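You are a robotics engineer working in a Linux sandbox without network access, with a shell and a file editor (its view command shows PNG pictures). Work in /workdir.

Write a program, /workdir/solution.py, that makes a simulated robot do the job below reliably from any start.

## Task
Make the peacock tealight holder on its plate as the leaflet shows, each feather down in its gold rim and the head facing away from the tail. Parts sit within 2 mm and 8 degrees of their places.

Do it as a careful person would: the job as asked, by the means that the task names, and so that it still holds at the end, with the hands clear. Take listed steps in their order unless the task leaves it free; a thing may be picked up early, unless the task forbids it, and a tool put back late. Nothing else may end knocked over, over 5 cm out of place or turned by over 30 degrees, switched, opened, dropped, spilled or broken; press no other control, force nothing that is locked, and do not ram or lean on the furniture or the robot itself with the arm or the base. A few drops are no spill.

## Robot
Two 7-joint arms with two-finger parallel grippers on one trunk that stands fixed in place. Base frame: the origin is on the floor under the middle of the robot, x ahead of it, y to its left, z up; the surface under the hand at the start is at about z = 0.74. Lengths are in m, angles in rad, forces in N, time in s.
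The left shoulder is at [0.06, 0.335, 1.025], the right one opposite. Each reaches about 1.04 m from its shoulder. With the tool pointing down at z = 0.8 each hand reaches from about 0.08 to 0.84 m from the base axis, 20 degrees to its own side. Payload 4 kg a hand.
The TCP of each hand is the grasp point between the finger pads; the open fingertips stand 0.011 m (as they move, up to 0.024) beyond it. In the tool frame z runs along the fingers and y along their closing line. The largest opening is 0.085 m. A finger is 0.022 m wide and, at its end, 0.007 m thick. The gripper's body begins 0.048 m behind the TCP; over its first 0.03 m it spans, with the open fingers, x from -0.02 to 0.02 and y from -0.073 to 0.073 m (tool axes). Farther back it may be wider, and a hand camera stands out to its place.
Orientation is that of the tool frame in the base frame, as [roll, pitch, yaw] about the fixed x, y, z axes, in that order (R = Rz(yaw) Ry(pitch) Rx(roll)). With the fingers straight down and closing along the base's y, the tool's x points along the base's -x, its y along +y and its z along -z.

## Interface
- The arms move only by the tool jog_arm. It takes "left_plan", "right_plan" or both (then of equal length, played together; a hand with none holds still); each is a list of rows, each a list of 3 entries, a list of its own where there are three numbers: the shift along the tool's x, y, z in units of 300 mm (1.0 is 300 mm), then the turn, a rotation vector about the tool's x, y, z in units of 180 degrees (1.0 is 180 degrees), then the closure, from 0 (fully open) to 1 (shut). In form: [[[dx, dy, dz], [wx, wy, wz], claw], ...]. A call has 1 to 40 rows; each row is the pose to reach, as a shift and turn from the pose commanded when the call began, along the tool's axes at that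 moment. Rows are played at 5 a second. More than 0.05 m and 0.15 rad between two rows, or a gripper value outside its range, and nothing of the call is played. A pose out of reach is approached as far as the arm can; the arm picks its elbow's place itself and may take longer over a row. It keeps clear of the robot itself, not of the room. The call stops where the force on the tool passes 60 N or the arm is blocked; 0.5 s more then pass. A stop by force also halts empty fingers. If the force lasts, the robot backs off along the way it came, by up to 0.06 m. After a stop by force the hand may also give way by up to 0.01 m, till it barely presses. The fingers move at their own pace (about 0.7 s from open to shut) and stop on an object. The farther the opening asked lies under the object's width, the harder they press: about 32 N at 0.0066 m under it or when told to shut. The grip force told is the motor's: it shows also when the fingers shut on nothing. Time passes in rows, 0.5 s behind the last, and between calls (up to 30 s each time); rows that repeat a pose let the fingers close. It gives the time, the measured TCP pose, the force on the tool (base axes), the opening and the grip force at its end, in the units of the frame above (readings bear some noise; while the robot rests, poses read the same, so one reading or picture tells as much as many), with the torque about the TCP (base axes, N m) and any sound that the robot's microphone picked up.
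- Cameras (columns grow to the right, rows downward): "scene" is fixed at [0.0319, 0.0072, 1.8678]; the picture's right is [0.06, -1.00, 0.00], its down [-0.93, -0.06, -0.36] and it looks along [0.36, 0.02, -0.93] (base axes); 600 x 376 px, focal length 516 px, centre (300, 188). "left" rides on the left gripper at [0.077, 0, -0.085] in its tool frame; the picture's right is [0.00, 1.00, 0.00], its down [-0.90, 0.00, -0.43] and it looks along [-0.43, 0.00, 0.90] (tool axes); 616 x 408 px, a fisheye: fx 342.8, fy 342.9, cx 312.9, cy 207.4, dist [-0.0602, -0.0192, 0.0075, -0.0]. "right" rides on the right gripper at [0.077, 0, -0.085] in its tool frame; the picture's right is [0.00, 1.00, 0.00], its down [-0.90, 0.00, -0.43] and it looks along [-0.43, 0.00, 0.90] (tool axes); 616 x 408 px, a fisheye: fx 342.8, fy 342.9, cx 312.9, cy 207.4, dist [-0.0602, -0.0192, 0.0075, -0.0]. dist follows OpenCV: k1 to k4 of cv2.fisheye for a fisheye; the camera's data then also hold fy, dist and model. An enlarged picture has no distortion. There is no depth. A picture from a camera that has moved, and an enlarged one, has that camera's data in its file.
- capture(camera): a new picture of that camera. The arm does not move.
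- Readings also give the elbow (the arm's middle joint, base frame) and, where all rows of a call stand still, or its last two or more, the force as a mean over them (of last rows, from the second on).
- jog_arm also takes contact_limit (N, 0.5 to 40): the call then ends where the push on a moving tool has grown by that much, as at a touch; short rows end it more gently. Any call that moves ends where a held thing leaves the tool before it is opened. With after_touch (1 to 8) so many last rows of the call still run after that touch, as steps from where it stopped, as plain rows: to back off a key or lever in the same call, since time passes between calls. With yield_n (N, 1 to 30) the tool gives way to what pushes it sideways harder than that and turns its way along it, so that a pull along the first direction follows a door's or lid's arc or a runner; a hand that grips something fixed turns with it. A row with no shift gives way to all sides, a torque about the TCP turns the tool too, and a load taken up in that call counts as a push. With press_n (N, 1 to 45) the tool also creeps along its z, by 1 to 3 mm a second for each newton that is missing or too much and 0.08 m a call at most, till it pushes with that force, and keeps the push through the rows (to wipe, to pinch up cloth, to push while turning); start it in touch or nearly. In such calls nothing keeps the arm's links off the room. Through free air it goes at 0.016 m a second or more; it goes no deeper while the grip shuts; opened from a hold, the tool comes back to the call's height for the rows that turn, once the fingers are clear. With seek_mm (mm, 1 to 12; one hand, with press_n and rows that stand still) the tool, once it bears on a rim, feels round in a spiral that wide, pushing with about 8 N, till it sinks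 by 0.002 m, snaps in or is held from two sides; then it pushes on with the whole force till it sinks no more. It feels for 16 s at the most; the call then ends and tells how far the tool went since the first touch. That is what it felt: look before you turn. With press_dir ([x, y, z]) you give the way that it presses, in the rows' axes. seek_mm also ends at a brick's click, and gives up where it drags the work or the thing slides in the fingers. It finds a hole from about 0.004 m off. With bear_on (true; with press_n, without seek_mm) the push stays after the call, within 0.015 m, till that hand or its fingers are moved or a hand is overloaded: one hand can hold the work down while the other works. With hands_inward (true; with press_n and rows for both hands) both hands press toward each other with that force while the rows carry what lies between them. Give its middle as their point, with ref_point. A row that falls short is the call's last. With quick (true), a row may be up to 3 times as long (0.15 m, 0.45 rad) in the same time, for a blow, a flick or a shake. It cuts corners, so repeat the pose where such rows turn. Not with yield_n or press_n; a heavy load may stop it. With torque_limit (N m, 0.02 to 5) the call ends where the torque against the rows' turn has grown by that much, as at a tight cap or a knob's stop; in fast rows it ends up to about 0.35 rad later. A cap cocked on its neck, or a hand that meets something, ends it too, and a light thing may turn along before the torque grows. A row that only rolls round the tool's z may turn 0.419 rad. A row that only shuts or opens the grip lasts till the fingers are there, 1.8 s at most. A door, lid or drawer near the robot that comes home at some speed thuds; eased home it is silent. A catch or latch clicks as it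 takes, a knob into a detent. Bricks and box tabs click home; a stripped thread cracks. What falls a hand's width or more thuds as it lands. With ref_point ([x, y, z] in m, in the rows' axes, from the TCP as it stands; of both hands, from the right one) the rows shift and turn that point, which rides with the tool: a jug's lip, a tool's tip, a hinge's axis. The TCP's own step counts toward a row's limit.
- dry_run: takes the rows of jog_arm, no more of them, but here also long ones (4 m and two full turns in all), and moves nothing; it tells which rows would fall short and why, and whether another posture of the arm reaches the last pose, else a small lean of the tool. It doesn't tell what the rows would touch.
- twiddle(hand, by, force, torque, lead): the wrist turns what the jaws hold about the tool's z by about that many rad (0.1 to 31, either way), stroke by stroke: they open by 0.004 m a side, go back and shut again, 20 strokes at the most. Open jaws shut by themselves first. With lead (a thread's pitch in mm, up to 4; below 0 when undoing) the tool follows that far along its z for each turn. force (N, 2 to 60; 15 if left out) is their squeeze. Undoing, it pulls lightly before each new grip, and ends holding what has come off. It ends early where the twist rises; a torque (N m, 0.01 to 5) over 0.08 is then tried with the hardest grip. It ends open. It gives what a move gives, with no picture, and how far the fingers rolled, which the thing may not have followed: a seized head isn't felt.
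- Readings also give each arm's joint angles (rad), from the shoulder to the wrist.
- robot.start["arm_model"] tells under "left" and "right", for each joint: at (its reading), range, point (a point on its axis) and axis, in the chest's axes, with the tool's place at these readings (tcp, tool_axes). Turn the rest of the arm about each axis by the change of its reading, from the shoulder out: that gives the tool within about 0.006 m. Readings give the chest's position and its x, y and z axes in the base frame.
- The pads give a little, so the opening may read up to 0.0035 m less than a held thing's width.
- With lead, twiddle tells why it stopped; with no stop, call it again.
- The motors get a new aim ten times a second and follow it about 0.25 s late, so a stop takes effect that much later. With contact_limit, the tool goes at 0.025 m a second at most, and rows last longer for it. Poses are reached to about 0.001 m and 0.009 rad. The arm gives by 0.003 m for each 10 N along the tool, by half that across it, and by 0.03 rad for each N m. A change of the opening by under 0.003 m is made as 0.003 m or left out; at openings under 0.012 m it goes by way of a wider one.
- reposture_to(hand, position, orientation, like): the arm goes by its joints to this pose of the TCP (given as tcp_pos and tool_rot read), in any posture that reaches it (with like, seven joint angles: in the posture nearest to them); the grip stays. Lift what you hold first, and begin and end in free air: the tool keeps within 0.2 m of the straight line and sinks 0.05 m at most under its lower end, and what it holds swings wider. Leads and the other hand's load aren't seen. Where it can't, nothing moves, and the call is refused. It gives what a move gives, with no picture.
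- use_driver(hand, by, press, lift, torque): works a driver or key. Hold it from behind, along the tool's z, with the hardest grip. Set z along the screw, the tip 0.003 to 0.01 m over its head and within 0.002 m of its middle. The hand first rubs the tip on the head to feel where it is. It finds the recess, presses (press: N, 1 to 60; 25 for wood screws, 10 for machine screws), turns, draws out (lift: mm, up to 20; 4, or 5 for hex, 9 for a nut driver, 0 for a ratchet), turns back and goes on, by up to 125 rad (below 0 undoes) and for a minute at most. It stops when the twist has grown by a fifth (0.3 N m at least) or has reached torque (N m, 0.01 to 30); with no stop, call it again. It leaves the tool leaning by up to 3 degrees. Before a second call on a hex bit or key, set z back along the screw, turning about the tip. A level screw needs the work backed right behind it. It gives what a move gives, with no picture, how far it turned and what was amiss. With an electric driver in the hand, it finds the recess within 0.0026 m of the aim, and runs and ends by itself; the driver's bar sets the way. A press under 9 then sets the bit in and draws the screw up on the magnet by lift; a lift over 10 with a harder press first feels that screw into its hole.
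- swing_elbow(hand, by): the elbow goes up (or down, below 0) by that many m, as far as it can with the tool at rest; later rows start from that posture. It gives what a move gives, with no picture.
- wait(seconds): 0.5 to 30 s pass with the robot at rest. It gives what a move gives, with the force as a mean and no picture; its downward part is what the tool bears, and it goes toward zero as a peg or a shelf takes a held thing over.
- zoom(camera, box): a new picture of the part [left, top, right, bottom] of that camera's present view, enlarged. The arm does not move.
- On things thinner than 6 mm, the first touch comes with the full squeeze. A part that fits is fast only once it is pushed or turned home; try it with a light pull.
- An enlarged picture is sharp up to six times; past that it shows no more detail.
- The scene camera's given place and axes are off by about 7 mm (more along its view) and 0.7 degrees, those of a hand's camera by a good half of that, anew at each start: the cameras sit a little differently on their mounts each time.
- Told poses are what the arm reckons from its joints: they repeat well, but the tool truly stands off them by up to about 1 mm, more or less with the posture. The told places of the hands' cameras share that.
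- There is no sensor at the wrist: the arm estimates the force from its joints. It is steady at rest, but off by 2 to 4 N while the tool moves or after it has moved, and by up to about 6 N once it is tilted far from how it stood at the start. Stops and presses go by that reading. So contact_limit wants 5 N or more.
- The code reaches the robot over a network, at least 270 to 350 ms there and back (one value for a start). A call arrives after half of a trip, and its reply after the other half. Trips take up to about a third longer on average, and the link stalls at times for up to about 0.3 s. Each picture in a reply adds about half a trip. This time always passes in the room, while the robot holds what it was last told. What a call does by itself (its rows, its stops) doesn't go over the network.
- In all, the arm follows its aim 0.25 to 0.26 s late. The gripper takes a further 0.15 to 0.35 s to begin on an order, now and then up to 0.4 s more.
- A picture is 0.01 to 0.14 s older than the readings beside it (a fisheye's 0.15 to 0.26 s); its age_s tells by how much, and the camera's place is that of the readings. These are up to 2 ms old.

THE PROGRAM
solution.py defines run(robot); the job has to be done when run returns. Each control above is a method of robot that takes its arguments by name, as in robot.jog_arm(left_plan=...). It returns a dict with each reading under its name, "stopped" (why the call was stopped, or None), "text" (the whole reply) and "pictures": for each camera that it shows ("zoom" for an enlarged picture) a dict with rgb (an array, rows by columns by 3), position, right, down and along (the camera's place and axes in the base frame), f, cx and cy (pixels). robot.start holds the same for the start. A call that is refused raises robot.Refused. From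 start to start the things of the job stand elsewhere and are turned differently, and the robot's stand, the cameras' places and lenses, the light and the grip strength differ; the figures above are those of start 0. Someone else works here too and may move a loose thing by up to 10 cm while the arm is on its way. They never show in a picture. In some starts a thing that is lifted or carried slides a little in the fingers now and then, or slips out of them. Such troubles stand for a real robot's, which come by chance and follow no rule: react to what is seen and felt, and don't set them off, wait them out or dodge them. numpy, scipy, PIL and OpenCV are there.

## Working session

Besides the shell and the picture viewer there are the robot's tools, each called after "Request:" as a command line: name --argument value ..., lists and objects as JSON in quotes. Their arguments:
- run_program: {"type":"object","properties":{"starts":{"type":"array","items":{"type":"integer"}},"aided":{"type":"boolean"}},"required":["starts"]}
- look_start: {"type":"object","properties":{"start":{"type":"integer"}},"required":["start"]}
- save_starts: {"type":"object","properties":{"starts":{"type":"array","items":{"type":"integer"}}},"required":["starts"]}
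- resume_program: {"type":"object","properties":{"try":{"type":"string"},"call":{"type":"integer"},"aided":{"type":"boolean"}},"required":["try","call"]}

Start 0 reads:
time: 0.0
left_tcp_pos: [0.5071, 0.5112, 0.9938]
left_tool_rot: [-3.141, 0.0, -3.14]
left_wrist_force: [0.0, 0.0, 0.0]
left_ft_torque: [0.0, 0.0, 0.0]
left_gripper_width: 0.0853
left_gripper_force: 0.0
left_joint angles: [0.031, 0.501, 0.668, 1.457, -0.314, 1.292, -2.48]
left_elbow: [0.266, 0.3299, 1.3918]
right_tcp_pos: [0.3762, 0.0079, 1.0547]
right_tool_rot: [3.14, 0.0, -3.142]
right_wrist_force: [0.0, 0.0, 0.0]
right_ft_torque: [0.0, 0.0, 0.0]
right_gripper_width: 0.0853
right_gripper_force: 0.0
right_joint angles: [0.808, 0.37, -0.01, 1.368, 0.002, 1.4, 2.323]
right_elbow: [0.1689, -0.2229, 1.4168]
chest position: [0.0, -0.0001, 1.0249]
chest axes: [[1.0, 0.0004, 0.0], [-0.0004, 1.0, 0.0], [0.0, 0.0, 1.0]]
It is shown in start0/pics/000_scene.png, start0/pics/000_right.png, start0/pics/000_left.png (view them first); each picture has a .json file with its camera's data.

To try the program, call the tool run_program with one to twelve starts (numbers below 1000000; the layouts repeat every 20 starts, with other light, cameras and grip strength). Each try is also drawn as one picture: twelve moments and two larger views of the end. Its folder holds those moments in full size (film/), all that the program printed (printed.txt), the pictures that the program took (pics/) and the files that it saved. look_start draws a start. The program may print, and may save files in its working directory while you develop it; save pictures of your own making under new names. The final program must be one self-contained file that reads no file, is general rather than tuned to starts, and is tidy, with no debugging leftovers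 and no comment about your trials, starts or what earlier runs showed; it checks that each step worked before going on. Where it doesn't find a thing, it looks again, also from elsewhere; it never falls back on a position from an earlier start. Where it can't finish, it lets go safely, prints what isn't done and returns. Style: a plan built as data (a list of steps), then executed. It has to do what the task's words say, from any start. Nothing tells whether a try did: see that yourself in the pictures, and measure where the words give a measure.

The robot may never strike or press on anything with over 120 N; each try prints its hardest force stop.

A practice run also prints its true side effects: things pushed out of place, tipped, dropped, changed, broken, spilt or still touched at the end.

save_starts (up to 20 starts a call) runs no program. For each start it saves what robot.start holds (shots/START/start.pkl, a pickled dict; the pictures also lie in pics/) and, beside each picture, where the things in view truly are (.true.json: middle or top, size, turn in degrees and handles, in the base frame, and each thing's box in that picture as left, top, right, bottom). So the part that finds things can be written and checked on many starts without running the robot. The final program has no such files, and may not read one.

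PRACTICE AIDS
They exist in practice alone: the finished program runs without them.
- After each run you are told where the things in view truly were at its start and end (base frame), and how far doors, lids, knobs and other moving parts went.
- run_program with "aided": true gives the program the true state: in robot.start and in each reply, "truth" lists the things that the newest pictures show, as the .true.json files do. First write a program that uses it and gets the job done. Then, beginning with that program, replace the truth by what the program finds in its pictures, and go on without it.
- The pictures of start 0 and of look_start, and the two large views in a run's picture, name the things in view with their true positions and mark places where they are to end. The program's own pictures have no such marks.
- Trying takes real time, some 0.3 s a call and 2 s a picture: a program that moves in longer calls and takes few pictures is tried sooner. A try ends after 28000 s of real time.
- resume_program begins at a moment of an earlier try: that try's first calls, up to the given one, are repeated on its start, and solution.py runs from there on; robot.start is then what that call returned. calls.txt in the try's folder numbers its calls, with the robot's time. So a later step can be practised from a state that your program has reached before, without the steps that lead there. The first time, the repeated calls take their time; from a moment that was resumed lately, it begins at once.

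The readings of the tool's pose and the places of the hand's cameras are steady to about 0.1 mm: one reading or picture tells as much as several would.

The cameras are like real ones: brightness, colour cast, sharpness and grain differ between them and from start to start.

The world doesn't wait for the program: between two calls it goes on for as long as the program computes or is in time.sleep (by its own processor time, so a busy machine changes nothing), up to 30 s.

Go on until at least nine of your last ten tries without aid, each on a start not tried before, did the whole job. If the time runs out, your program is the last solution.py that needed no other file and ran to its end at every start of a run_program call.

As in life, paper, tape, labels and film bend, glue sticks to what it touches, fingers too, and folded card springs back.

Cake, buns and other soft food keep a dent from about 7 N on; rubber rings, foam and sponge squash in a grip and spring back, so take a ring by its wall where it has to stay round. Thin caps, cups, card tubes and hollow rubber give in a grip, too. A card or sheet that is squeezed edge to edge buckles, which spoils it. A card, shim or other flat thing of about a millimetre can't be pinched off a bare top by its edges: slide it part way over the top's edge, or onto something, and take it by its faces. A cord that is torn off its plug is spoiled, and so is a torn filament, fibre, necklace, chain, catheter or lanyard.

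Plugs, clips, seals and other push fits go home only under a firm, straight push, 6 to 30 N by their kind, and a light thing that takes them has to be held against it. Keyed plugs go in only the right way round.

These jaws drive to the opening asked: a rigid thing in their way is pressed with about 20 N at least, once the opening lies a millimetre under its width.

```bash
cd /workdir; ls -laR . | head -50; for f in start0/pics/*.json; do echo $f; cat $f; echo; done; nproc; free -g; python3 -c "import cv2, scipy, numpy; print(cv2.__version__, scipy.__version__, numpy.__version__)"; python3 --version; pip list 2>/dev/null
```

```text
.:
total 16
drwxr-xr-x  4 agent agent 4096 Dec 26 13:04 .
drwxr-xr-x 22 root  root  4096 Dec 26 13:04 ..
drwxr-xr-x  2 agent agent 4096 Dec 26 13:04 pics
drwxr-xr-x  3 agent agent 4096 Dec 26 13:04 start0

./pics:
total 8
drwxr-xr-x 2 agent agent 4096 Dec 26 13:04 .
drwxr-xr-x 4 agent agent 4096 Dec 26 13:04 ..

./start0:
total 12
drwxr-xr-x 3 agent agent 4096 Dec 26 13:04 .
drwxr-xr-x 4 agent agent 4096 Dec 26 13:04 ..
drwxr-xr-x 2 agent agent 4096 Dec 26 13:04 pics

./start0/pics:
total 1132
drwxr-xr-x 2 agent agent   4096 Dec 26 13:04 .
drwxr-xr-x 3 agent agent   4096 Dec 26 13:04 ..
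-rw-r--r-- 1 agent agent    269 Jan  1  1970 000_left.json
-rw-r--r-- 1 agent agent 395576 Jan  1  1970 000_left.png
-rw-r--r-- 1 agent agent    268 Jan  1  1970 000_right.json
-rw-r--r-- 1 agent agent 392201 Jan  1  1970 000_right.png
-rw-r--r-- 1 agent agent    197 Jan  1  1970 000_scene.json
-rw-r--r-- 1 agent agent 348080 Jan  1  1970 000_scene.png
start0/pics/000_left.json
{"position": [0.4295, 0.5114, 1.078], "right": [-0.0018, 1.0, 0.0005], "down": [0.9028, 0.0013, 0.4301], "along": [0.4301, 0.0012, -0.9028], "f": 342.8, "cx": 312.9, "cy": 207.4, "fy": 342.9, "dist": [-0.0602, -0.0192, 0.0075, -0.0], "model": "fisheye", "age_s": 0.191}
start0/pics/000_right.json
{"position": [0.2999, 0.0069, 1.1397], "right": [-0.0007, 1.0, 0.0016], "down": [0.9027, -0.0, 0.4304], "along": [0.4304, 0.0017, -0.9027], "f": 342.8, "cx": 312.9, "cy": 207.4, "fy": 342.9, "dist": [-0.0602, -0.0192, 0.0075, -0.0], "model": "fisheye", "age_s": 0.233}
start0/pics/000_scene.json
{"position": [0.0319, 0.0072, 1.8678], "right": [0.0592, -0.9982, 0.0], "down": [-0.9297, -0.0551, -0.3641], "along": [0.3634, 0.0216, -0.9314], "f": 516.5, "cx": 300.0, "cy": 188.0, "age_s": 0.05}
2
               total        used        free      shared  buff/cache   available
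Mem:               3           0           3           0           0           3
Swap:              0           0           0
4.12.0 1.16.1 2.3.5
Python 3.13.15
```

View /workdir/start0/pics/000_scene.png

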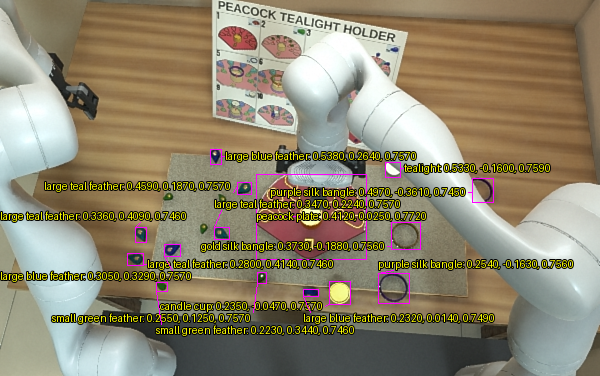

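View /workdir/start0/pics/000_right.png

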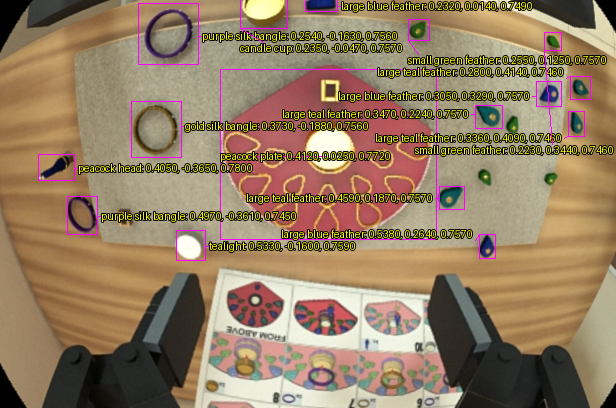

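View /workdir/start0/pics/000_left.png

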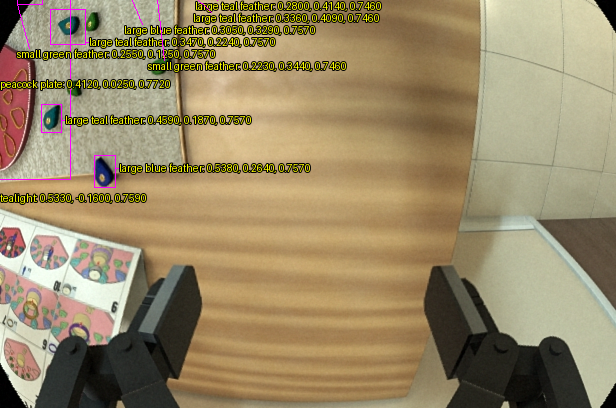

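Request:
save_starts --starts '[0,1,2,3,4,5,6,7,8,9,10,11,12,13,14,15,16,17,18,19]'

```text
shots/0: start.pkl, pics/000_scene.true.json, pics/000_right.true.json, pics/000_left.true.json
shots/1: start.pkl, pics/000_scene.true.json, pics/000_right.true.json, pics/000_left.true.json
shots/2: start.pkl, pics/000_scene.true.json, pics/000_right.true.json, pics/000_left.true.json
shots/3: start.pkl, pics/000_scene.true.json, pics/000_right.true.json, pics/000_left.true.json
shots/4: start.pkl, pics/000_scene.true.json, pics/000_right.true.json, pics/000_left.true.json
shots/5: start.pkl, pics/000_scene.true.json, pics/000_right.true.json, pics/000_left.true.json
shots/6: start.pkl, pics/000_scene.true.json, pics/000_right.true.json, pics/000_left.true.json
shots/7: start.pkl, pics/000_scene.true.json, pics/000_right.true.json, pics/000_left.true.json
shots/8: start.pkl, pics/000_scene.true.json, pics/000_right.true.json, pics/000_left.true.json
shots/9: start.pkl, pics/000_scene.true.json, pics/000_right.true.json, pics/000_left.true.json
shots/10: start.pkl, pics/000_scene.true.json, pics/000_right.true.json, pics/000_left.true.json
shots/11: start.pkl, pics/000_scene.true.json, pics/000_right.true.json, pics/000_left.true.json
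shots/12: start.pkl, pics/000_scene.true.json, pics/000_right.true.json, pics/000_left.true.json
shots/13: start.pkl, pics/000_scene.true.json, pics/000_right.true.json, pics/000_left.true.json
shots/14: start.pkl, pics/000_scene.true.json, pics/000_right.true.json, pics/000_left.true.json
shots/15: start.pkl, pics/000_scene.true.json, pics/000_right.true.json, pics/000_left.true.json
shots/16: start.pkl, pics/000_scene.true.json, pics/000_right.true.json, pics/000_left.true.json
shots/17: start.pkl, pics/000_scene.true.json, pics/000_right.true.json, pics/000_left.true.json
shots/18: start.pkl, pics/000_scene.true.json, pics/000_right.true.json, pics/000_left.true.json
shots/19: start.pkl, pics/000_scene.true.json, pics/000_right.true.json, pics/000_left.true.json
```

Request:
look_start --start 1

```text
time: 0.0
left_tcp_pos: [0.4454, 0.1129, 1.0588]
left_tool_rot: [-3.141, -0.001, -3.141]
left_wrist_force: [0.0, 0.0, 0.0]
left_ft_torque: [0.0, 0.0, 0.0]
left_gripper_width: 0.0852
left_gripper_force: 0.0
left_joint angles: [0.133, 0.377, -0.562, 1.41, 0.199, 1.412, 2.447]
left_elbow: [0.211, 0.3161, 1.4169]
right_tcp_pos: [0.445, -0.3123, 1.0613]
right_tool_rot: [3.142, 0.0, -3.142]
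right_wrist_force: [0.0, 0.0, 0.0]
right_ft_torque: [0.0, 0.0, 0.0]
right_gripper_width: 0.0852
right_gripper_force: 0.2
right_joint angles: [-0.859, 0.621, -1.553, 1.573, 0.621, 1.559, 2.442]
right_elbow: [0.208, -0.5189, 1.371]
chest position: [-0.0001, 0.0001, 1.0249]
chest axes: [[1.0, 0.0004, 0.0], [-0.0004, 1.0, 0.0], [0.0, 0.0, 1.0]]
pictures: runs/002_start1/pics/000_scene.png, runs/002_start1/pics/000_right.png, runs/002_start1/pics/000_left.png
```

```bash
cd /workdir; ls -R shots/0; cat shots/0/pics/000_scene.true.json; echo; cat shots/0/pics/000_right.true.json | head -c 1500; python3 -c "
import pickle
d=pickle.load(open('shots/0/start.pkl','rb'))
for k,v in d.items():
    if k=='pictures':
        for c,p in v.items(): print(c,{a:(b.shape if hasattr(b,'shape') else b) for a,b in p.items()})
    else: print(k,v)
"
```

```text
shots/0:
pics
start.pkl

shots/0/pics:
000_left.json
000_left.png
000_left.true.json
000_right.json
000_right.png
000_right.true.json
000_scene.json
000_scene.png
000_scene.true.json
{"time_s": 0.0, "things": [{"name": "peacock plate", "centre": [0.412, 0.025, 0.772], "size": [0.25, 0.215, 0.042], "yaw": -90.0, "tilt": 0, "foot_top_z": [0.751, 0.793], "box": [256, 174, 366, 259]}, {"name": "purple silk bangle", "centre": [0.254, -0.163, 0.756], "size": [0.063, 0.063, 0.01], "yaw": 89.0, "tilt": 0, "foot_top_z": [0.751, 0.761], "box": [378, 273, 409, 303]}, {"name": "gold silk bangle", "centre": [0.373, -0.188, 0.756], "size": [0.063, 0.063, 0.01], "yaw": -2.0, "tilt": 0, "foot_top_z": [0.751, 0.761], "box": [391, 222, 420, 249]}, {"name": "purple silk bangle", "centre": [0.497, -0.361, 0.745], "size": [0.063, 0.063, 0.01], "yaw": -144.0, "tilt": 0, "foot_top_z": [0.74, 0.75], "box": [472, 178, 493, 202]}, {"name": "candle cup", "centre":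 [0.235, -0.047, 0.757], "size": [0.045, 0.045, 0.021], "yaw": -100.0, "tilt": 22, "foot_top_z": [0.738, 0.777], "box": [329, 281, 350, 304]}, {"name": "tealight", "centre": [0.533, -0.16, 0.759], "size": [0.038, 0.038, 0.016], "yaw": -172.0, "tilt": 0, "foot_top_z": [0.751, 0.767], "box": [385, 162, 400, 177]}, {"name": "peacock head", "centre": [0.405, -0.365, 0.78], "size": [0.023, 0.028, 0.081], "yaw": 1.0, "tilt": 0, "foot_top_z": [0.74, 0.821]}, {"name": "large teal feather", "centre": [0.459, 0.187, 0.757], "size": [0.035, 0.024, 0.012], "yaw": -48.0, "tilt": 0, "foot_top_z": [0.751, 0.763], "box": [237, 182, 251, 194]}, {"name": "large blue feather", "centre": [0.538, 0.264, 0.757], "size": [0.035, 0.024, 0.012], "yaw": 10.0, "tilt": 0, "foot_top_z": [0.751, 0.763], "box": [210, 149, 221, 164]}, {"name": "large teal feather", "centre": [0.28, 0.414, 0.746], "size": [0.035, 0.024, 0.012], "yaw": -98.0, "tilt": 0, "foot_top_z": [0.74, 0.752], "box": [127, 253, 143, 265]}, {"name": "large blue feather", "centre": [0.232, 0.014, 0.749], "size": [0.035, 0.024, 0.012], "yaw": 94.0, "tilt": 90, "foot_top_z": [0.731, 0.768], "box": [303, 289, 318, 296]}, {"name": "large teal feather", "centre": [0.336, 0.409, 0.746], "size": [0.035, 0.024, 0.012], "yaw": 32.0, "tilt": 0, "foot_top_z": [0.74, 0.752], "box": [135, 227, 146, 242]}, {"name": "large blue feather", "centre": [0.305, 0.329, 0.757], "size": [0.035, 0.024, 0.012], "yaw": 123.0, "tilt": 0, "foot_top_z": [0.751, 0.763], "box": [164, 244, 180, 256]}, {"name": "large teal feather", "centre": [0.347, 0.224, 0.757], "size": [0.035, 0.024, 0.012], "yaw": 65.0, "tilt": 0, "foot_top_z": [0.751, 0.763], "box": [214, 227, 229, 239]}, {"name": "small green feather", "centre": [0.255, 0.125, 0.757], "size": [0.023, 0.016, 0.012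], "yaw": -32.0, "tilt": 0, "foot_top_z": [0.751, 0.763], "box": [257, 272, 266, 283]}, {"name": "small green feather", "centre": [0.223, 0.344, 0.746], "size": [0.023, 0.016, 0.012], "yaw": -113.0, "tilt": 180, "foot_top_z": [0.74, 0.752], "box": [156, 282, 167, 291]}]}
{"time_s": 0.0, "things": [{"name": "peacock plate", "centre": [0.412, 0.025, 0.772], "size": [0.25, 0.215, 0.042], "yaw": -90.0, "tilt": 0, "foot_top_z": [0.751, 0.793], "box": [220, 69, 436, 239]}, {"name": "purple silk bangle", "centre": [0.254, -0.163, 0.756], "size": [0.063, 0.063, 0.01], "yaw": 89.0, "tilt": 0, "foot_top_z": [0.751, 0.761], "box": [138, 3, 198, 64]}, {"name": "gold silk bangle", "centre": [0.373, -0.188, 0.756], "size": [0.063, 0.063, 0.01], "yaw": -2.0, "tilt": 0, "foot_top_z": [0.751, 0.761], "box": [131, 101, 181, 157]}, {"name": "purple silk bangle", "centre": [0.497, -0.361, 0.745], "size": [0.063, 0.063, 0.01], "yaw": -144.0, "tilt": 0, "foot_top_z": [0.74, 0.75], "box": [67, 196, 97, 234]}, {"name": "candle cup", "centre": [0.235, -0.047, 0.757], "size": [0.045, 0.045, 0.021], "yaw": -100.0, "tilt": 22, "foot_top_z": [0.738, 0.777], "box": [240, -14, 287, 28]}, {"name": "tealight", "centre": [0.533, -0.16, 0.759], "size": [0.038, 0.038, 0.016], "yaw": -172.0, "tilt": 0, "foot_top_z": [0.751, 0.767], "box": [176, 230, 205, 260]}, {"name": "peacock head", "centre": [0.405, -0.365, 0.78], "size": [0.023, 0.028, 0.081], "yaw": 1.0, "tilt": 0, "foot_top_z": [0.74, 0.821], "box": [38, 154, 74, 180]}, {"name": "large teal feather", "centre": [0.459, 0.187, 0.757], "size": [0.035, 0.024, 0.012], "yaw": -48.0, "tilt": 0, "foot_top_z": [0.751, 0.763], "box": [439, 186, 464, 209]}, {"name": "large blue feather", "centre": [0.538, 0.264, 0.757], "size": [0.0stopped None
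text time: 0.0
left_tcp_pos: [0.5071, 0.5112, 0.9938]
left_tool_rot: [-3.141, 0.0, -3.14]
left_wrist_force: [0.0, 0.0, 0.0]
left_ft_torque: [0.0, 0.0, 0.0]
left_gripper_width: 0.0853
left_gripper_force: 0.0
left_joint angles: [0.031, 0.501, 0.668, 1.457, -0.314, 1.292, -2.48]
left_elbow: [0.266, 0.3299, 1.3918]
right_tcp_pos: [0.3762, 0.0079, 1.0547]
right_tool_rot: [3.14, 0.0, -3.142]
right_wrist_force: [0.0, 0.0, 0.0]
right_ft_torque: [0.0, 0.0, 0.0]
right_gripper_width: 0.0853
right_gripper_force: 0.0
right_joint angles: [0.808, 0.37, -0.01, 1.368, 0.002, 1.4, 2.323]
right_elbow: [0.1689, -0.2229, 1.4168]
chest position: [0.0, -0.0001, 1.0249]
chest axes: [[1.0, 0.0004, 0.0], [-0.0004, 1.0, 0.0], [0.0, 0.0, 1.0]]
time 0.0
left_tcp_pos [0.5071, 0.5112, 0.9938]
left_tool_rot [-3.141, 0.0, -3.14]
left_wrist_force [0.0, 0.0, 0.0]
left_ft_torque [0.0, 0.0, 0.0]
left_gripper_width 0.0853
left_gripper_force 0.0
left_joint angles [0.031, 0.501, 0.668, 1.457, -0.314, 1.292, -2.48]
left_elbow [0.266, 0.3299, 1.3918]
right_tcp_pos [0.3762, 0.0079, 1.0547]
right_tool_rot [3.14, 0.0, -3.142]
right_wrist_force [0.0, 0.0, 0.0]
right_ft_torque [0.0, 0.0, 0.0]
right_gripper_width 0.0853
right_gripper_force 0.0
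right_joint angles [0.808, 0.37, -0.01, 1.368, 0.002, 1.4, 2.323]
right_elbow [0.1689, -0.2229, 1.4168]
chest position [0.0, -0.0001, 1.0249]
chest axes [[1.0, 0.0004, 0.0], [-0.0004, 1.0, 0.0], [0.0, 0.0, 1.0]]
scene {'position': (3,), 'right': (3,), 'down': (3,), 'along': (3,), 'f': 516.5, 'cx': 300.0, 'cy': 188.0, 'age_s': 0.05, 'rgb': (376, 600, 3)}
right {'position': (3,), 'right': (3,), 'down': (3,), 'along': (3,), 'f': 342.8, 'cx': 312.9, 'cy': 207.4, 'fy': 342.9, 'dist': (4,), 'model': 'fisheye', 'age_s': 0.233, 'rgb': (408, 616, 3)}
left {'position': (3,), 'right': (3,), 'down': (3,), 'along': (3,), 'f': 342.8, 'cx': 312.9, 'cy': 207.4, 'fy': 342.9, 'dist': (4,), 'model': 'fisheye', 'age_s': 0.191, 'rgb': (408, 616, 3)}
arm_model {'left': {'at': [0.03211, 0.50143, 0.66864, 1.45718, -0.31451, 1.29172, -2.47924], 'range': [[-3.05433, 3.05433], [-2.19911, 2.19911], [-3.05433, 3.05433], [0.03491, 2.53073], [-3.05433, 3.05433], [-2.04204, 2.04204], [-3.05433, 3.05433]], 'point': [[0.06, 0.33, -0.1284], [0.0602, 0.3354, 0.0], [0.1614, 0.3385, 0.1845], [0.2658, 0.3301, 0.3671], [0.427, 0.4484, 0.3078], [0.5074, 0.5109, 0.2786], [0.5074, 0.5109, 0.1112]], 'axis': [[0.0, 0.0, -1.0], [0.0322, 0.9995, 0.0], [0.4804, -0.0155, 0.8769], [-0.5181, 0.8018, 0.2979], [0.7576, 0.5918, -0.2753], [-0.6155, 0.7882, 0.0006], [-0.0002, 0.0006, -1.0]], 'slides': [False, False, False, False, False, False, False], 'tcp': [0.5074, 0.511, -0.0309], 'tool_axes': [[-1.0, -0.0007, 0.0002], [-0.0007, 1.0, 0.0006], [-0.0002, 0.0006, -1.0]]}, 'right': {'at': [0.80844, 0.37088, -0.00977, 1.36886, 0.00244, 1.40045, 2.32321], 'range': [[-3.05433, 3.05433], [-2.19911, 2.19911], [-3.05433, 3.05433], [0.03491, 2.53073], [-3.05433, 3.05433], [-2.04204, 2.04204], [-3.05433, 3.05433]], 'point': [[0.06, -0.33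, -0.1284], [0.0639, -0.3337, 0.0], [0.1212, -0.283, 0.1961], [0.1692, -0.2235, 0.3922], [0.305, -0.0692, 0.3572], [0.3762, 0.0072, 0.3394], [0.3761, 0.0076, 0.1719]], 'axis': [[0.0, 0.0, 1.0], [-0.7232, 0.6906, 0.0], [-0.2503, -0.2621, -0.932], [-0.7295, 0.684, 0.0035], [-0.6739, -0.7195, 0.168], [-0.7297, 0.6837, 0.0011], [-0.0002, -0.0019, 1.0]], 'slides': [False, False, False, False, False, False, False], 'tcp': [0.3761, 0.0079, 0.0299], 'tool_axes': [[-1.0, 0.0005, -0.0002], [0.0005, 1.0, 0.0019], [0.0002, 0.0019, -1.0]]}}
```

View /workdir/runs/002_start1/pics/000_scene.png

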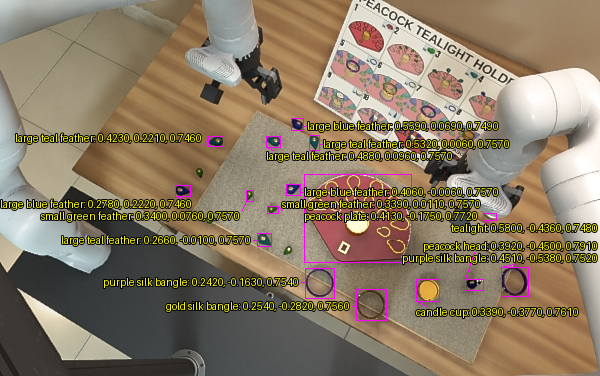

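```bash
cd /workdir; cat > ov.py <<'E'
import json,pickle,numpy as np,cv2
from PIL import Image
ims=[]
for s in range(20):
    d=pickle.load(open(f'shots/{s}/start.pkl','rb'))
    ims.append(d['pictures']['scene']['rgb'])
    T={}
    for c in ['scene','left','right']:
        for t in json.load(open(f'shots/{s}/pics/000_{c}.true.json'))['things']:
            T[(t['name'],tuple(t['centre']))]=t
    print('==',s,len(T), d['left_tcp_pos'],d['right_tcp_pos'])
    for t in T.values():
        ex={k:v for k,v in t.items() if k not in('name','centre','size','yaw','tilt','foot_top_z','box')}
        if t['tilt']!=0 or t['name'] in('peacock plate','peacock head'): print('  ',t['name'],t['centre'],t['size'],t['yaw'],t['tilt'],t['foot_top_z'],ex)
for k in range(0,20,4):
    Image.fromarray(np.vstack([np.hstack(ims[k:k+2]),np.hstack(ims[k+2:k+4])])).resize((1800,1128),Image.LANCZOS).save(f'pics/ov{k}.png')
E
python3 ov.py
```

```text
== 0 16 [0.5071, 0.5112, 0.9938] [0.3762, 0.0079, 1.0547]
   peacock plate [0.412, 0.025, 0.772] [0.25, 0.215, 0.042] -90.0 0 [0.751, 0.793] {}
   candle cup [0.235, -0.047, 0.757] [0.045, 0.045, 0.021] -100.0 22 [0.738, 0.777] {}
   peacock head [0.405, -0.365, 0.78] [0.023, 0.028, 0.081] 1.0 0 [0.74, 0.821] {}
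   large blue feather [0.232, 0.014, 0.749] [0.035, 0.024, 0.012] 94.0 90 [0.731, 0.768] {}
   small green feather [0.223, 0.344, 0.746] [0.023, 0.016, 0.012] -113.0 180 [0.74, 0.752] {}
== 1 16 [0.4454, 0.1129, 1.0588] [0.445, -0.3123, 1.0613]
   peacock plate [0.413, -0.175, 0.772] [0.25, 0.215, 0.042] -90.0 0 [0.751, 0.793] {}
   purple silk bangle [0.242, -0.163, 0.754] [0.063, 0.063, 0.01] 149.0 18 [0.736, 0.772] {}
   purple silk bangle [0.451, -0.538, 0.752] [0.063, 0.063, 0.01] 149.0 14 [0.737, 0.767] {}
   peacock head [0.392, -0.45, 0.791] [0.023, 0.028, 0.081] -142.0 0 [0.751, 0.832] {}
   large blue feather [0.559, 0.069, 0.749] [0.035, 0.024, 0.012] -110.0 26 [0.735, 0.762] {}
== 2 16 [0.4445, 0.3129, 1.0863] [0.4382, -0.1418, 1.0591]
   peacock plate [0.513, -0.025, 0.772] [0.25, 0.215, 0.042] -90.0 0 [0.751, 0.793] {}
   peacock head [0.553, -0.388, 0.78] [0.023, 0.028, 0.081] 57.0 0 [0.74, 0.821] {}
   large blue feather [0.673, 0.278, 0.746] [0.035, 0.024, 0.012] 62.0 180 [0.74, 0.752] {}
== 3 16 [0.4604, 0.2886, 1.0649] [0.5254, -0.1376, 1.0234]
   peacock plate [0.513, -0.075, 0.772] [0.25, 0.215, 0.042] -90.0 0 [0.751, 0.793] {}
   tealight [0.652, -0.355, 0.755] [0.038, 0.038, 0.016] -32.0 27 [0.736, 0.774] {}
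   peacock head [0.546, -0.459, 0.78] [0.023, 0.028, 0.081] 104.0 0 [0.74, 0.821] {}
   small green feather [0.322, 0.019, 0.746] [0.023, 0.016, 0.012] -102.0 180 [0.74, 0.752] {}
== 4 16 [0.475, 0.2636, 1.015] [0.5118, -0.1827, 0.9975]
   peacock plate [0.463, -0.075, 0.772] [0.25, 0.215, 0.042] -90.0 0 [0.751, 0.793] {}
   purple silk bangle [0.293, -0.157, 0.754] [0.063, 0.063, 0.01] -177.0 19 [0.739, 0.77] {}
   gold silk bangle [0.296, -0.061, 0.756] [0.063, 0.063, 0.01] 180.0 21 [0.74, 0.772] {}
   peacock head [0.537, -0.441, 0.78] [0.023, 0.028, 0.081] -135.0 0 [0.74, 0.821] {}
   large teal feather [0.355, 0.289, 0.749] [0.035, 0.024, 0.012] 168.0 90 [0.731, 0.768] {}
   large teal feather [0.483, 0.288, 0.75] [0.035, 0.024, 0.012] -43.0 44 [0.733, 0.767] {}
== 5 16 [0.4394, 0.1351, 1.0778] [0.4739, -0.2652, 1.0719]
   peacock plate [0.513, -0.125, 0.772] [0.25, 0.215, 0.042] -90.0 0 [0.751, 0.793] {}
   purple silk bangle [0.341, -0.324, 0.754] [0.063, 0.063, 0.01] 34.0 17 [0.736, 0.772] {}
   peacock head [0.515, -0.391, 0.791] [0.023, 0.028, 0.081] -27.0 0 [0.751, 0.832] {}
== 6 16 [0.4638, 0.2825, 1.0909] [0.4534, -0.0758, 1.0944]
   peacock plate [0.513, 0.025, 0.772] [0.25, 0.215, 0.042] -90.0 0 [0.751, 0.793] {}
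   purple silk bangle [0.343, -0.12, 0.754] [0.063, 0.063, 0.01] -176.0 19 [0.739, 0.77] {}
   gold silk bangle [0.344, -0.29, 0.755] [0.063, 0.063, 0.01] -27.0 20 [0.736, 0.774] {}
   peacock head [0.588, -0.24, 0.791] [0.023, 0.028, 0.081] 6.0 0 [0.751, 0.832] {}
== 7 16 [0.4939, 0.2267, 1.064] [0.5034, -0.2056, 1.0272]
   peacock plate [0.513, -0.025, 0.772] [0.25, 0.215, 0.042] -90.0 0 [0.751, 0.793] {}
   gold silk bangle [0.379, -0.374, 0.756] [0.063, 0.063, 0.01] 48.0 21 [0.735, 0.776] {}
   peacock head [0.574, -0.388, 0.78] [0.023, 0.028, 0.081] 14.0 0 [0.74, 0.821] {}
   large blue feather [0.338, 0.061, 0.752] [0.035, 0.024, 0.012] -34.0 30 [0.736, 0.768] {}
   large teal feather [0.332, 0.115, 0.757] [0.035, 0.024, 0.012] -179.0 90 [0.74, 0.775] {}
== 8 16 [0.4352, 0.149, 1.0827] [0.516, -0.1694, 1.0377]
   peacock plate [0.513, -0.125, 0.772] [0.25, 0.215, 0.042] -90.0 0 [0.751, 0.793] {}
   purple silk bangle [0.339, -0.321, 0.753] [0.063, 0.063, 0.01] 95.0 17 [0.739, 0.768] {}
   peacock head [0.528, -0.484, 0.78] [0.023, 0.028, 0.081] 108.0 0 [0.74, 0.821] {}
   large teal feather [0.537, 0.234, 0.75] [0.035, 0.024, 0.012] -163.0 36 [0.734, 0.765] {}
== 9 16 [0.5015, 0.4915, 0.9978] [0.3757, -0.0134, 0.9977]
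   peacock plate [0.462, 0.025, 0.772] [0.25, 0.215, 0.042] -90.0 0 [0.751, 0.793] {}
   purple silk bangle [0.291, -0.002, 0.754] [0.063, 0.063, 0.01] 173.0 18 [0.739, 0.769] {}
   gold silk bangle [0.293, -0.322, 0.751] [0.063, 0.063, 0.01] -54.0 12 [0.739, 0.763] {}
   peacock head [0.54, -0.302, 0.791] [0.023, 0.028, 0.081] 26.0 0 [0.751, 0.832] {}
== 10 16 [0.4777, 0.3772, 1.0509] [0.4498, -0.0938, 1.0308]
   peacock plate [0.513, -0.025, 0.772] [0.25, 0.215, 0.042] -90.0 0 [0.751, 0.793] {}
   gold silk bangle [0.363, -0.375, 0.752] [0.063, 0.063, 0.01] -40.0 15 [0.738, 0.767] {}
   peacock head [0.524, -0.387, 0.78] [0.023, 0.028, 0.081] 64.0 0 [0.74, 0.821] {}
   large teal feather [0.471, 0.331, 0.753] [0.035, 0.024, 0.012] 97.0 29 [0.739, 0.767] {}
   large blue feather [0.571, 0.337, 0.749] [0.035, 0.024, 0.012] 18.0 90 [0.731, 0.768] {}
== 11 16 [0.4746, 0.2652, 0.9986] [0.5023, -0.2068, 1.0466]
   peacock plate [0.463, -0.075, 0.772] [0.25, 0.215, 0.042] -90.0 0 [0.751, 0.793] {}
   purple silk bangle [0.296, -0.069, 0.756] [0.063, 0.063, 0.01] -109.0 21 [0.736, 0.775] {}
   gold silk bangle [0.364, -0.428, 0.754] [0.063, 0.063, 0.01] -79.0 18 [0.738, 0.77] {}
   tealight [0.599, -0.338, 0.756] [0.038, 0.038, 0.016] 34.0 31 [0.736, 0.776] {}
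   peacock head [0.581, -0.469, 0.75] [0.023, 0.028, 0.081] -147.0 97 [0.73, 0.77] {}
   large teal feather [0.286, 0.064, 0.752] [0.035, 0.024, 0.012] -154.0 24 [0.738, 0.766] {}
   small green feather [0.272, 0.223, 0.746] [0.023, 0.016, 0.012] -101.0 180 [0.74, 0.752] {}
== 12 16 [0.5295, 0.123, 0.9899] [0.5161, -0.3857, 1.0237]
   peacock plate [0.413, -0.175, 0.772] [0.25, 0.215, 0.042] -90.0 0 [0.751, 0.793] {}
   gold silk bangle [0.26, -0.508, 0.754] [0.063, 0.063, 0.01] 167.0 17 [0.736, 0.771] {}
   candle cup [0.553, -0.519, 0.758] [0.045, 0.045, 0.021] 160.0 23 [0.737, 0.779] {}
   tealight [0.551, -0.45, 0.755] [0.038, 0.038, 0.016] 9.0 28 [0.738, 0.772] {}
   peacock head [0.402, -0.465, 0.791] [0.023, 0.028, 0.081] 98.0 0 [0.751, 0.832] {}
   small green feather [0.231, 0.111, 0.746] [0.023, 0.016, 0.012] -76.0 90 [0.734, 0.758] {}
== 13 16 [0.5292, 0.1276, 1.0038] [0.4708, -0.2719, 1.0381]
   peacock plate [0.463, -0.075, 0.772] [0.25, 0.215, 0.042] -90.0 0 [0.751, 0.793] {}
   purple silk bangle [0.291, -0.199, 0.754] [0.063, 0.063, 0.01] -72.0 18 [0.737, 0.771] {}
   candle cup [0.598, -0.432, 0.757] [0.045, 0.045, 0.021] 85.0 23 [0.736, 0.779] {}
   peacock head [0.544, -0.385, 0.791] [0.023, 0.028, 0.081] 174.0 0 [0.751, 0.832] {}
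   large teal feather [0.601, 0.175, 0.753] [0.035, 0.024, 0.012] -178.0 28 [0.739, 0.767] {}
   large teal feather [0.483, 0.288, 0.751] [0.035, 0.024, 0.012] 79.0 21 [0.739, 0.764] {}
   large blue feather [0.533, 0.281, 0.753] [0.035, 0.024, 0.012] -122.0 31 [0.737, 0.769] {}
== 14 16 [0.5291, 0.1207, 1.0105] [0.4887, -0.2381, 1.0655]
   peacock plate [0.513, -0.125, 0.772] [0.25, 0.215, 0.042] -90.0 0 [0.751, 0.793] {}
   purple silk bangle [0.336, -0.184, 0.753] [0.063, 0.063, 0.01] 39.0 15 [0.736, 0.769] {}
   purple silk bangle [0.597, -0.494, 0.751] [0.063, 0.063, 0.01] -131.0 12 [0.737, 0.765] {}
   tealight [0.649, -0.379, 0.756] [0.038, 0.038, 0.016] -34.0 33 [0.736, 0.777] {}
   peacock head [0.555, -0.423, 0.791] [0.023, 0.028, 0.081] 5.0 0 [0.751, 0.832] {}
   small green feather [0.659, 0.202, 0.746] [0.023, 0.016, 0.012] -116.0 90 [0.734, 0.758] {}
== 15 16 [0.3755, 0.0241, 1.0396] [0.5061, -0.4713, 1.0228]
   peacock plate [0.413, -0.175, 0.772] [0.25, 0.215, 0.042] -90.0 0 [0.751, 0.793] {}
   purple silk bangle [0.234, -0.353, 0.752] [0.063, 0.063, 0.01] 43.0 15 [0.736, 0.769] {}
   candle cup [0.55, -0.508, 0.759] [0.045, 0.045, 0.021] 82.0 28 [0.737, 0.78] {}
   peacock head [0.488, -0.501, 0.791] [0.023, 0.028, 0.081] -173.0 0 [0.751, 0.832] {}
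== 16 16 [0.4442, 0.1188, 1.039] [0.4816, -0.2522, 1.0816]
   peacock plate [0.579, -0.177, 0.772] [0.25, 0.215, 0.042] 94.0 0 [0.751, 0.793] {}
   purple silk bangle [0.396, -0.375, 0.756] [0.063, 0.063, 0.01] 129.0 22 [0.735, 0.777] {}
   peacock head [0.593, -0.471, 0.791] [0.023, 0.028, 0.081] 107.0 0 [0.751, 0.832] {}
   large teal feather [0.639, 0.199, 0.746] [0.035, 0.024, 0.012] 155.0 180 [0.74, 0.752] {}
== 17 16 [0.4433, 0.1224, 1.0474] [0.4478, -0.3082, 1.0959]
   peacock plate [0.463, -0.125, 0.772] [0.25, 0.215, 0.042] -90.0 0 [0.751, 0.793] {}
   peacock head [0.496, -0.498, 0.78] [0.023, 0.028, 0.081] 75.0 0 [0.74, 0.821] {}
   large blue feather [0.552, 0.227, 0.755] [0.035, 0.024, 0.012] 90.0 41 [0.739, 0.771] {}
== 18 16 [0.5301, 0.235, 1.0048] [0.4423, -0.1244, 1.0813]
   peacock plate [0.463, -0.075, 0.772] [0.25, 0.215, 0.042] -90.0 0 [0.751, 0.793] {}
   purple silk bangle [0.288, -0.217, 0.753] [0.063, 0.063, 0.01] -174.0 16 [0.739, 0.768] {}
   candle cup [0.29, -0.042, 0.759] [0.045, 0.045, 0.021] 143.0 27 [0.735, 0.782] {}
   peacock head [0.455, -0.458, 0.78] [0.023, 0.028, 0.081] -112.0 0 [0.74, 0.821] {}
   large teal feather [0.603, 0.202, 0.752] [0.035, 0.024, 0.012] 14.0 25 [0.739, 0.766] {}
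   large teal feather [0.286, 0.065, 0.752] [0.035, 0.024, 0.012] 133.0 25 [0.737, 0.766] {}
== 19 16 [0.4413, 0.1301, 1.0867] [0.4651, -0.2815, 1.0502]
   peacock plate [0.513, -0.125, 0.772] [0.25, 0.215, 0.042] -90.0 0 [0.751, 0.793] {}
   purple silk bangle [0.474, -0.494, 0.751] [0.063, 0.063, 0.01] 164.0 12 [0.738, 0.764] {}
   peacock head [0.56, -0.448, 0.791] [0.023, 0.028, 0.081] -14.0 0 [0.751, 0.832] {}
   large teal feather [0.533, 0.238, 0.749] [0.035, 0.024, 0.012] -18.0 28 [0.735, 0.763] {}
   large teal feather [0.458, 0.234, 0.75] [0.035, 0.024, 0.012] -157.0 38 [0.733, 0.766] {}
```

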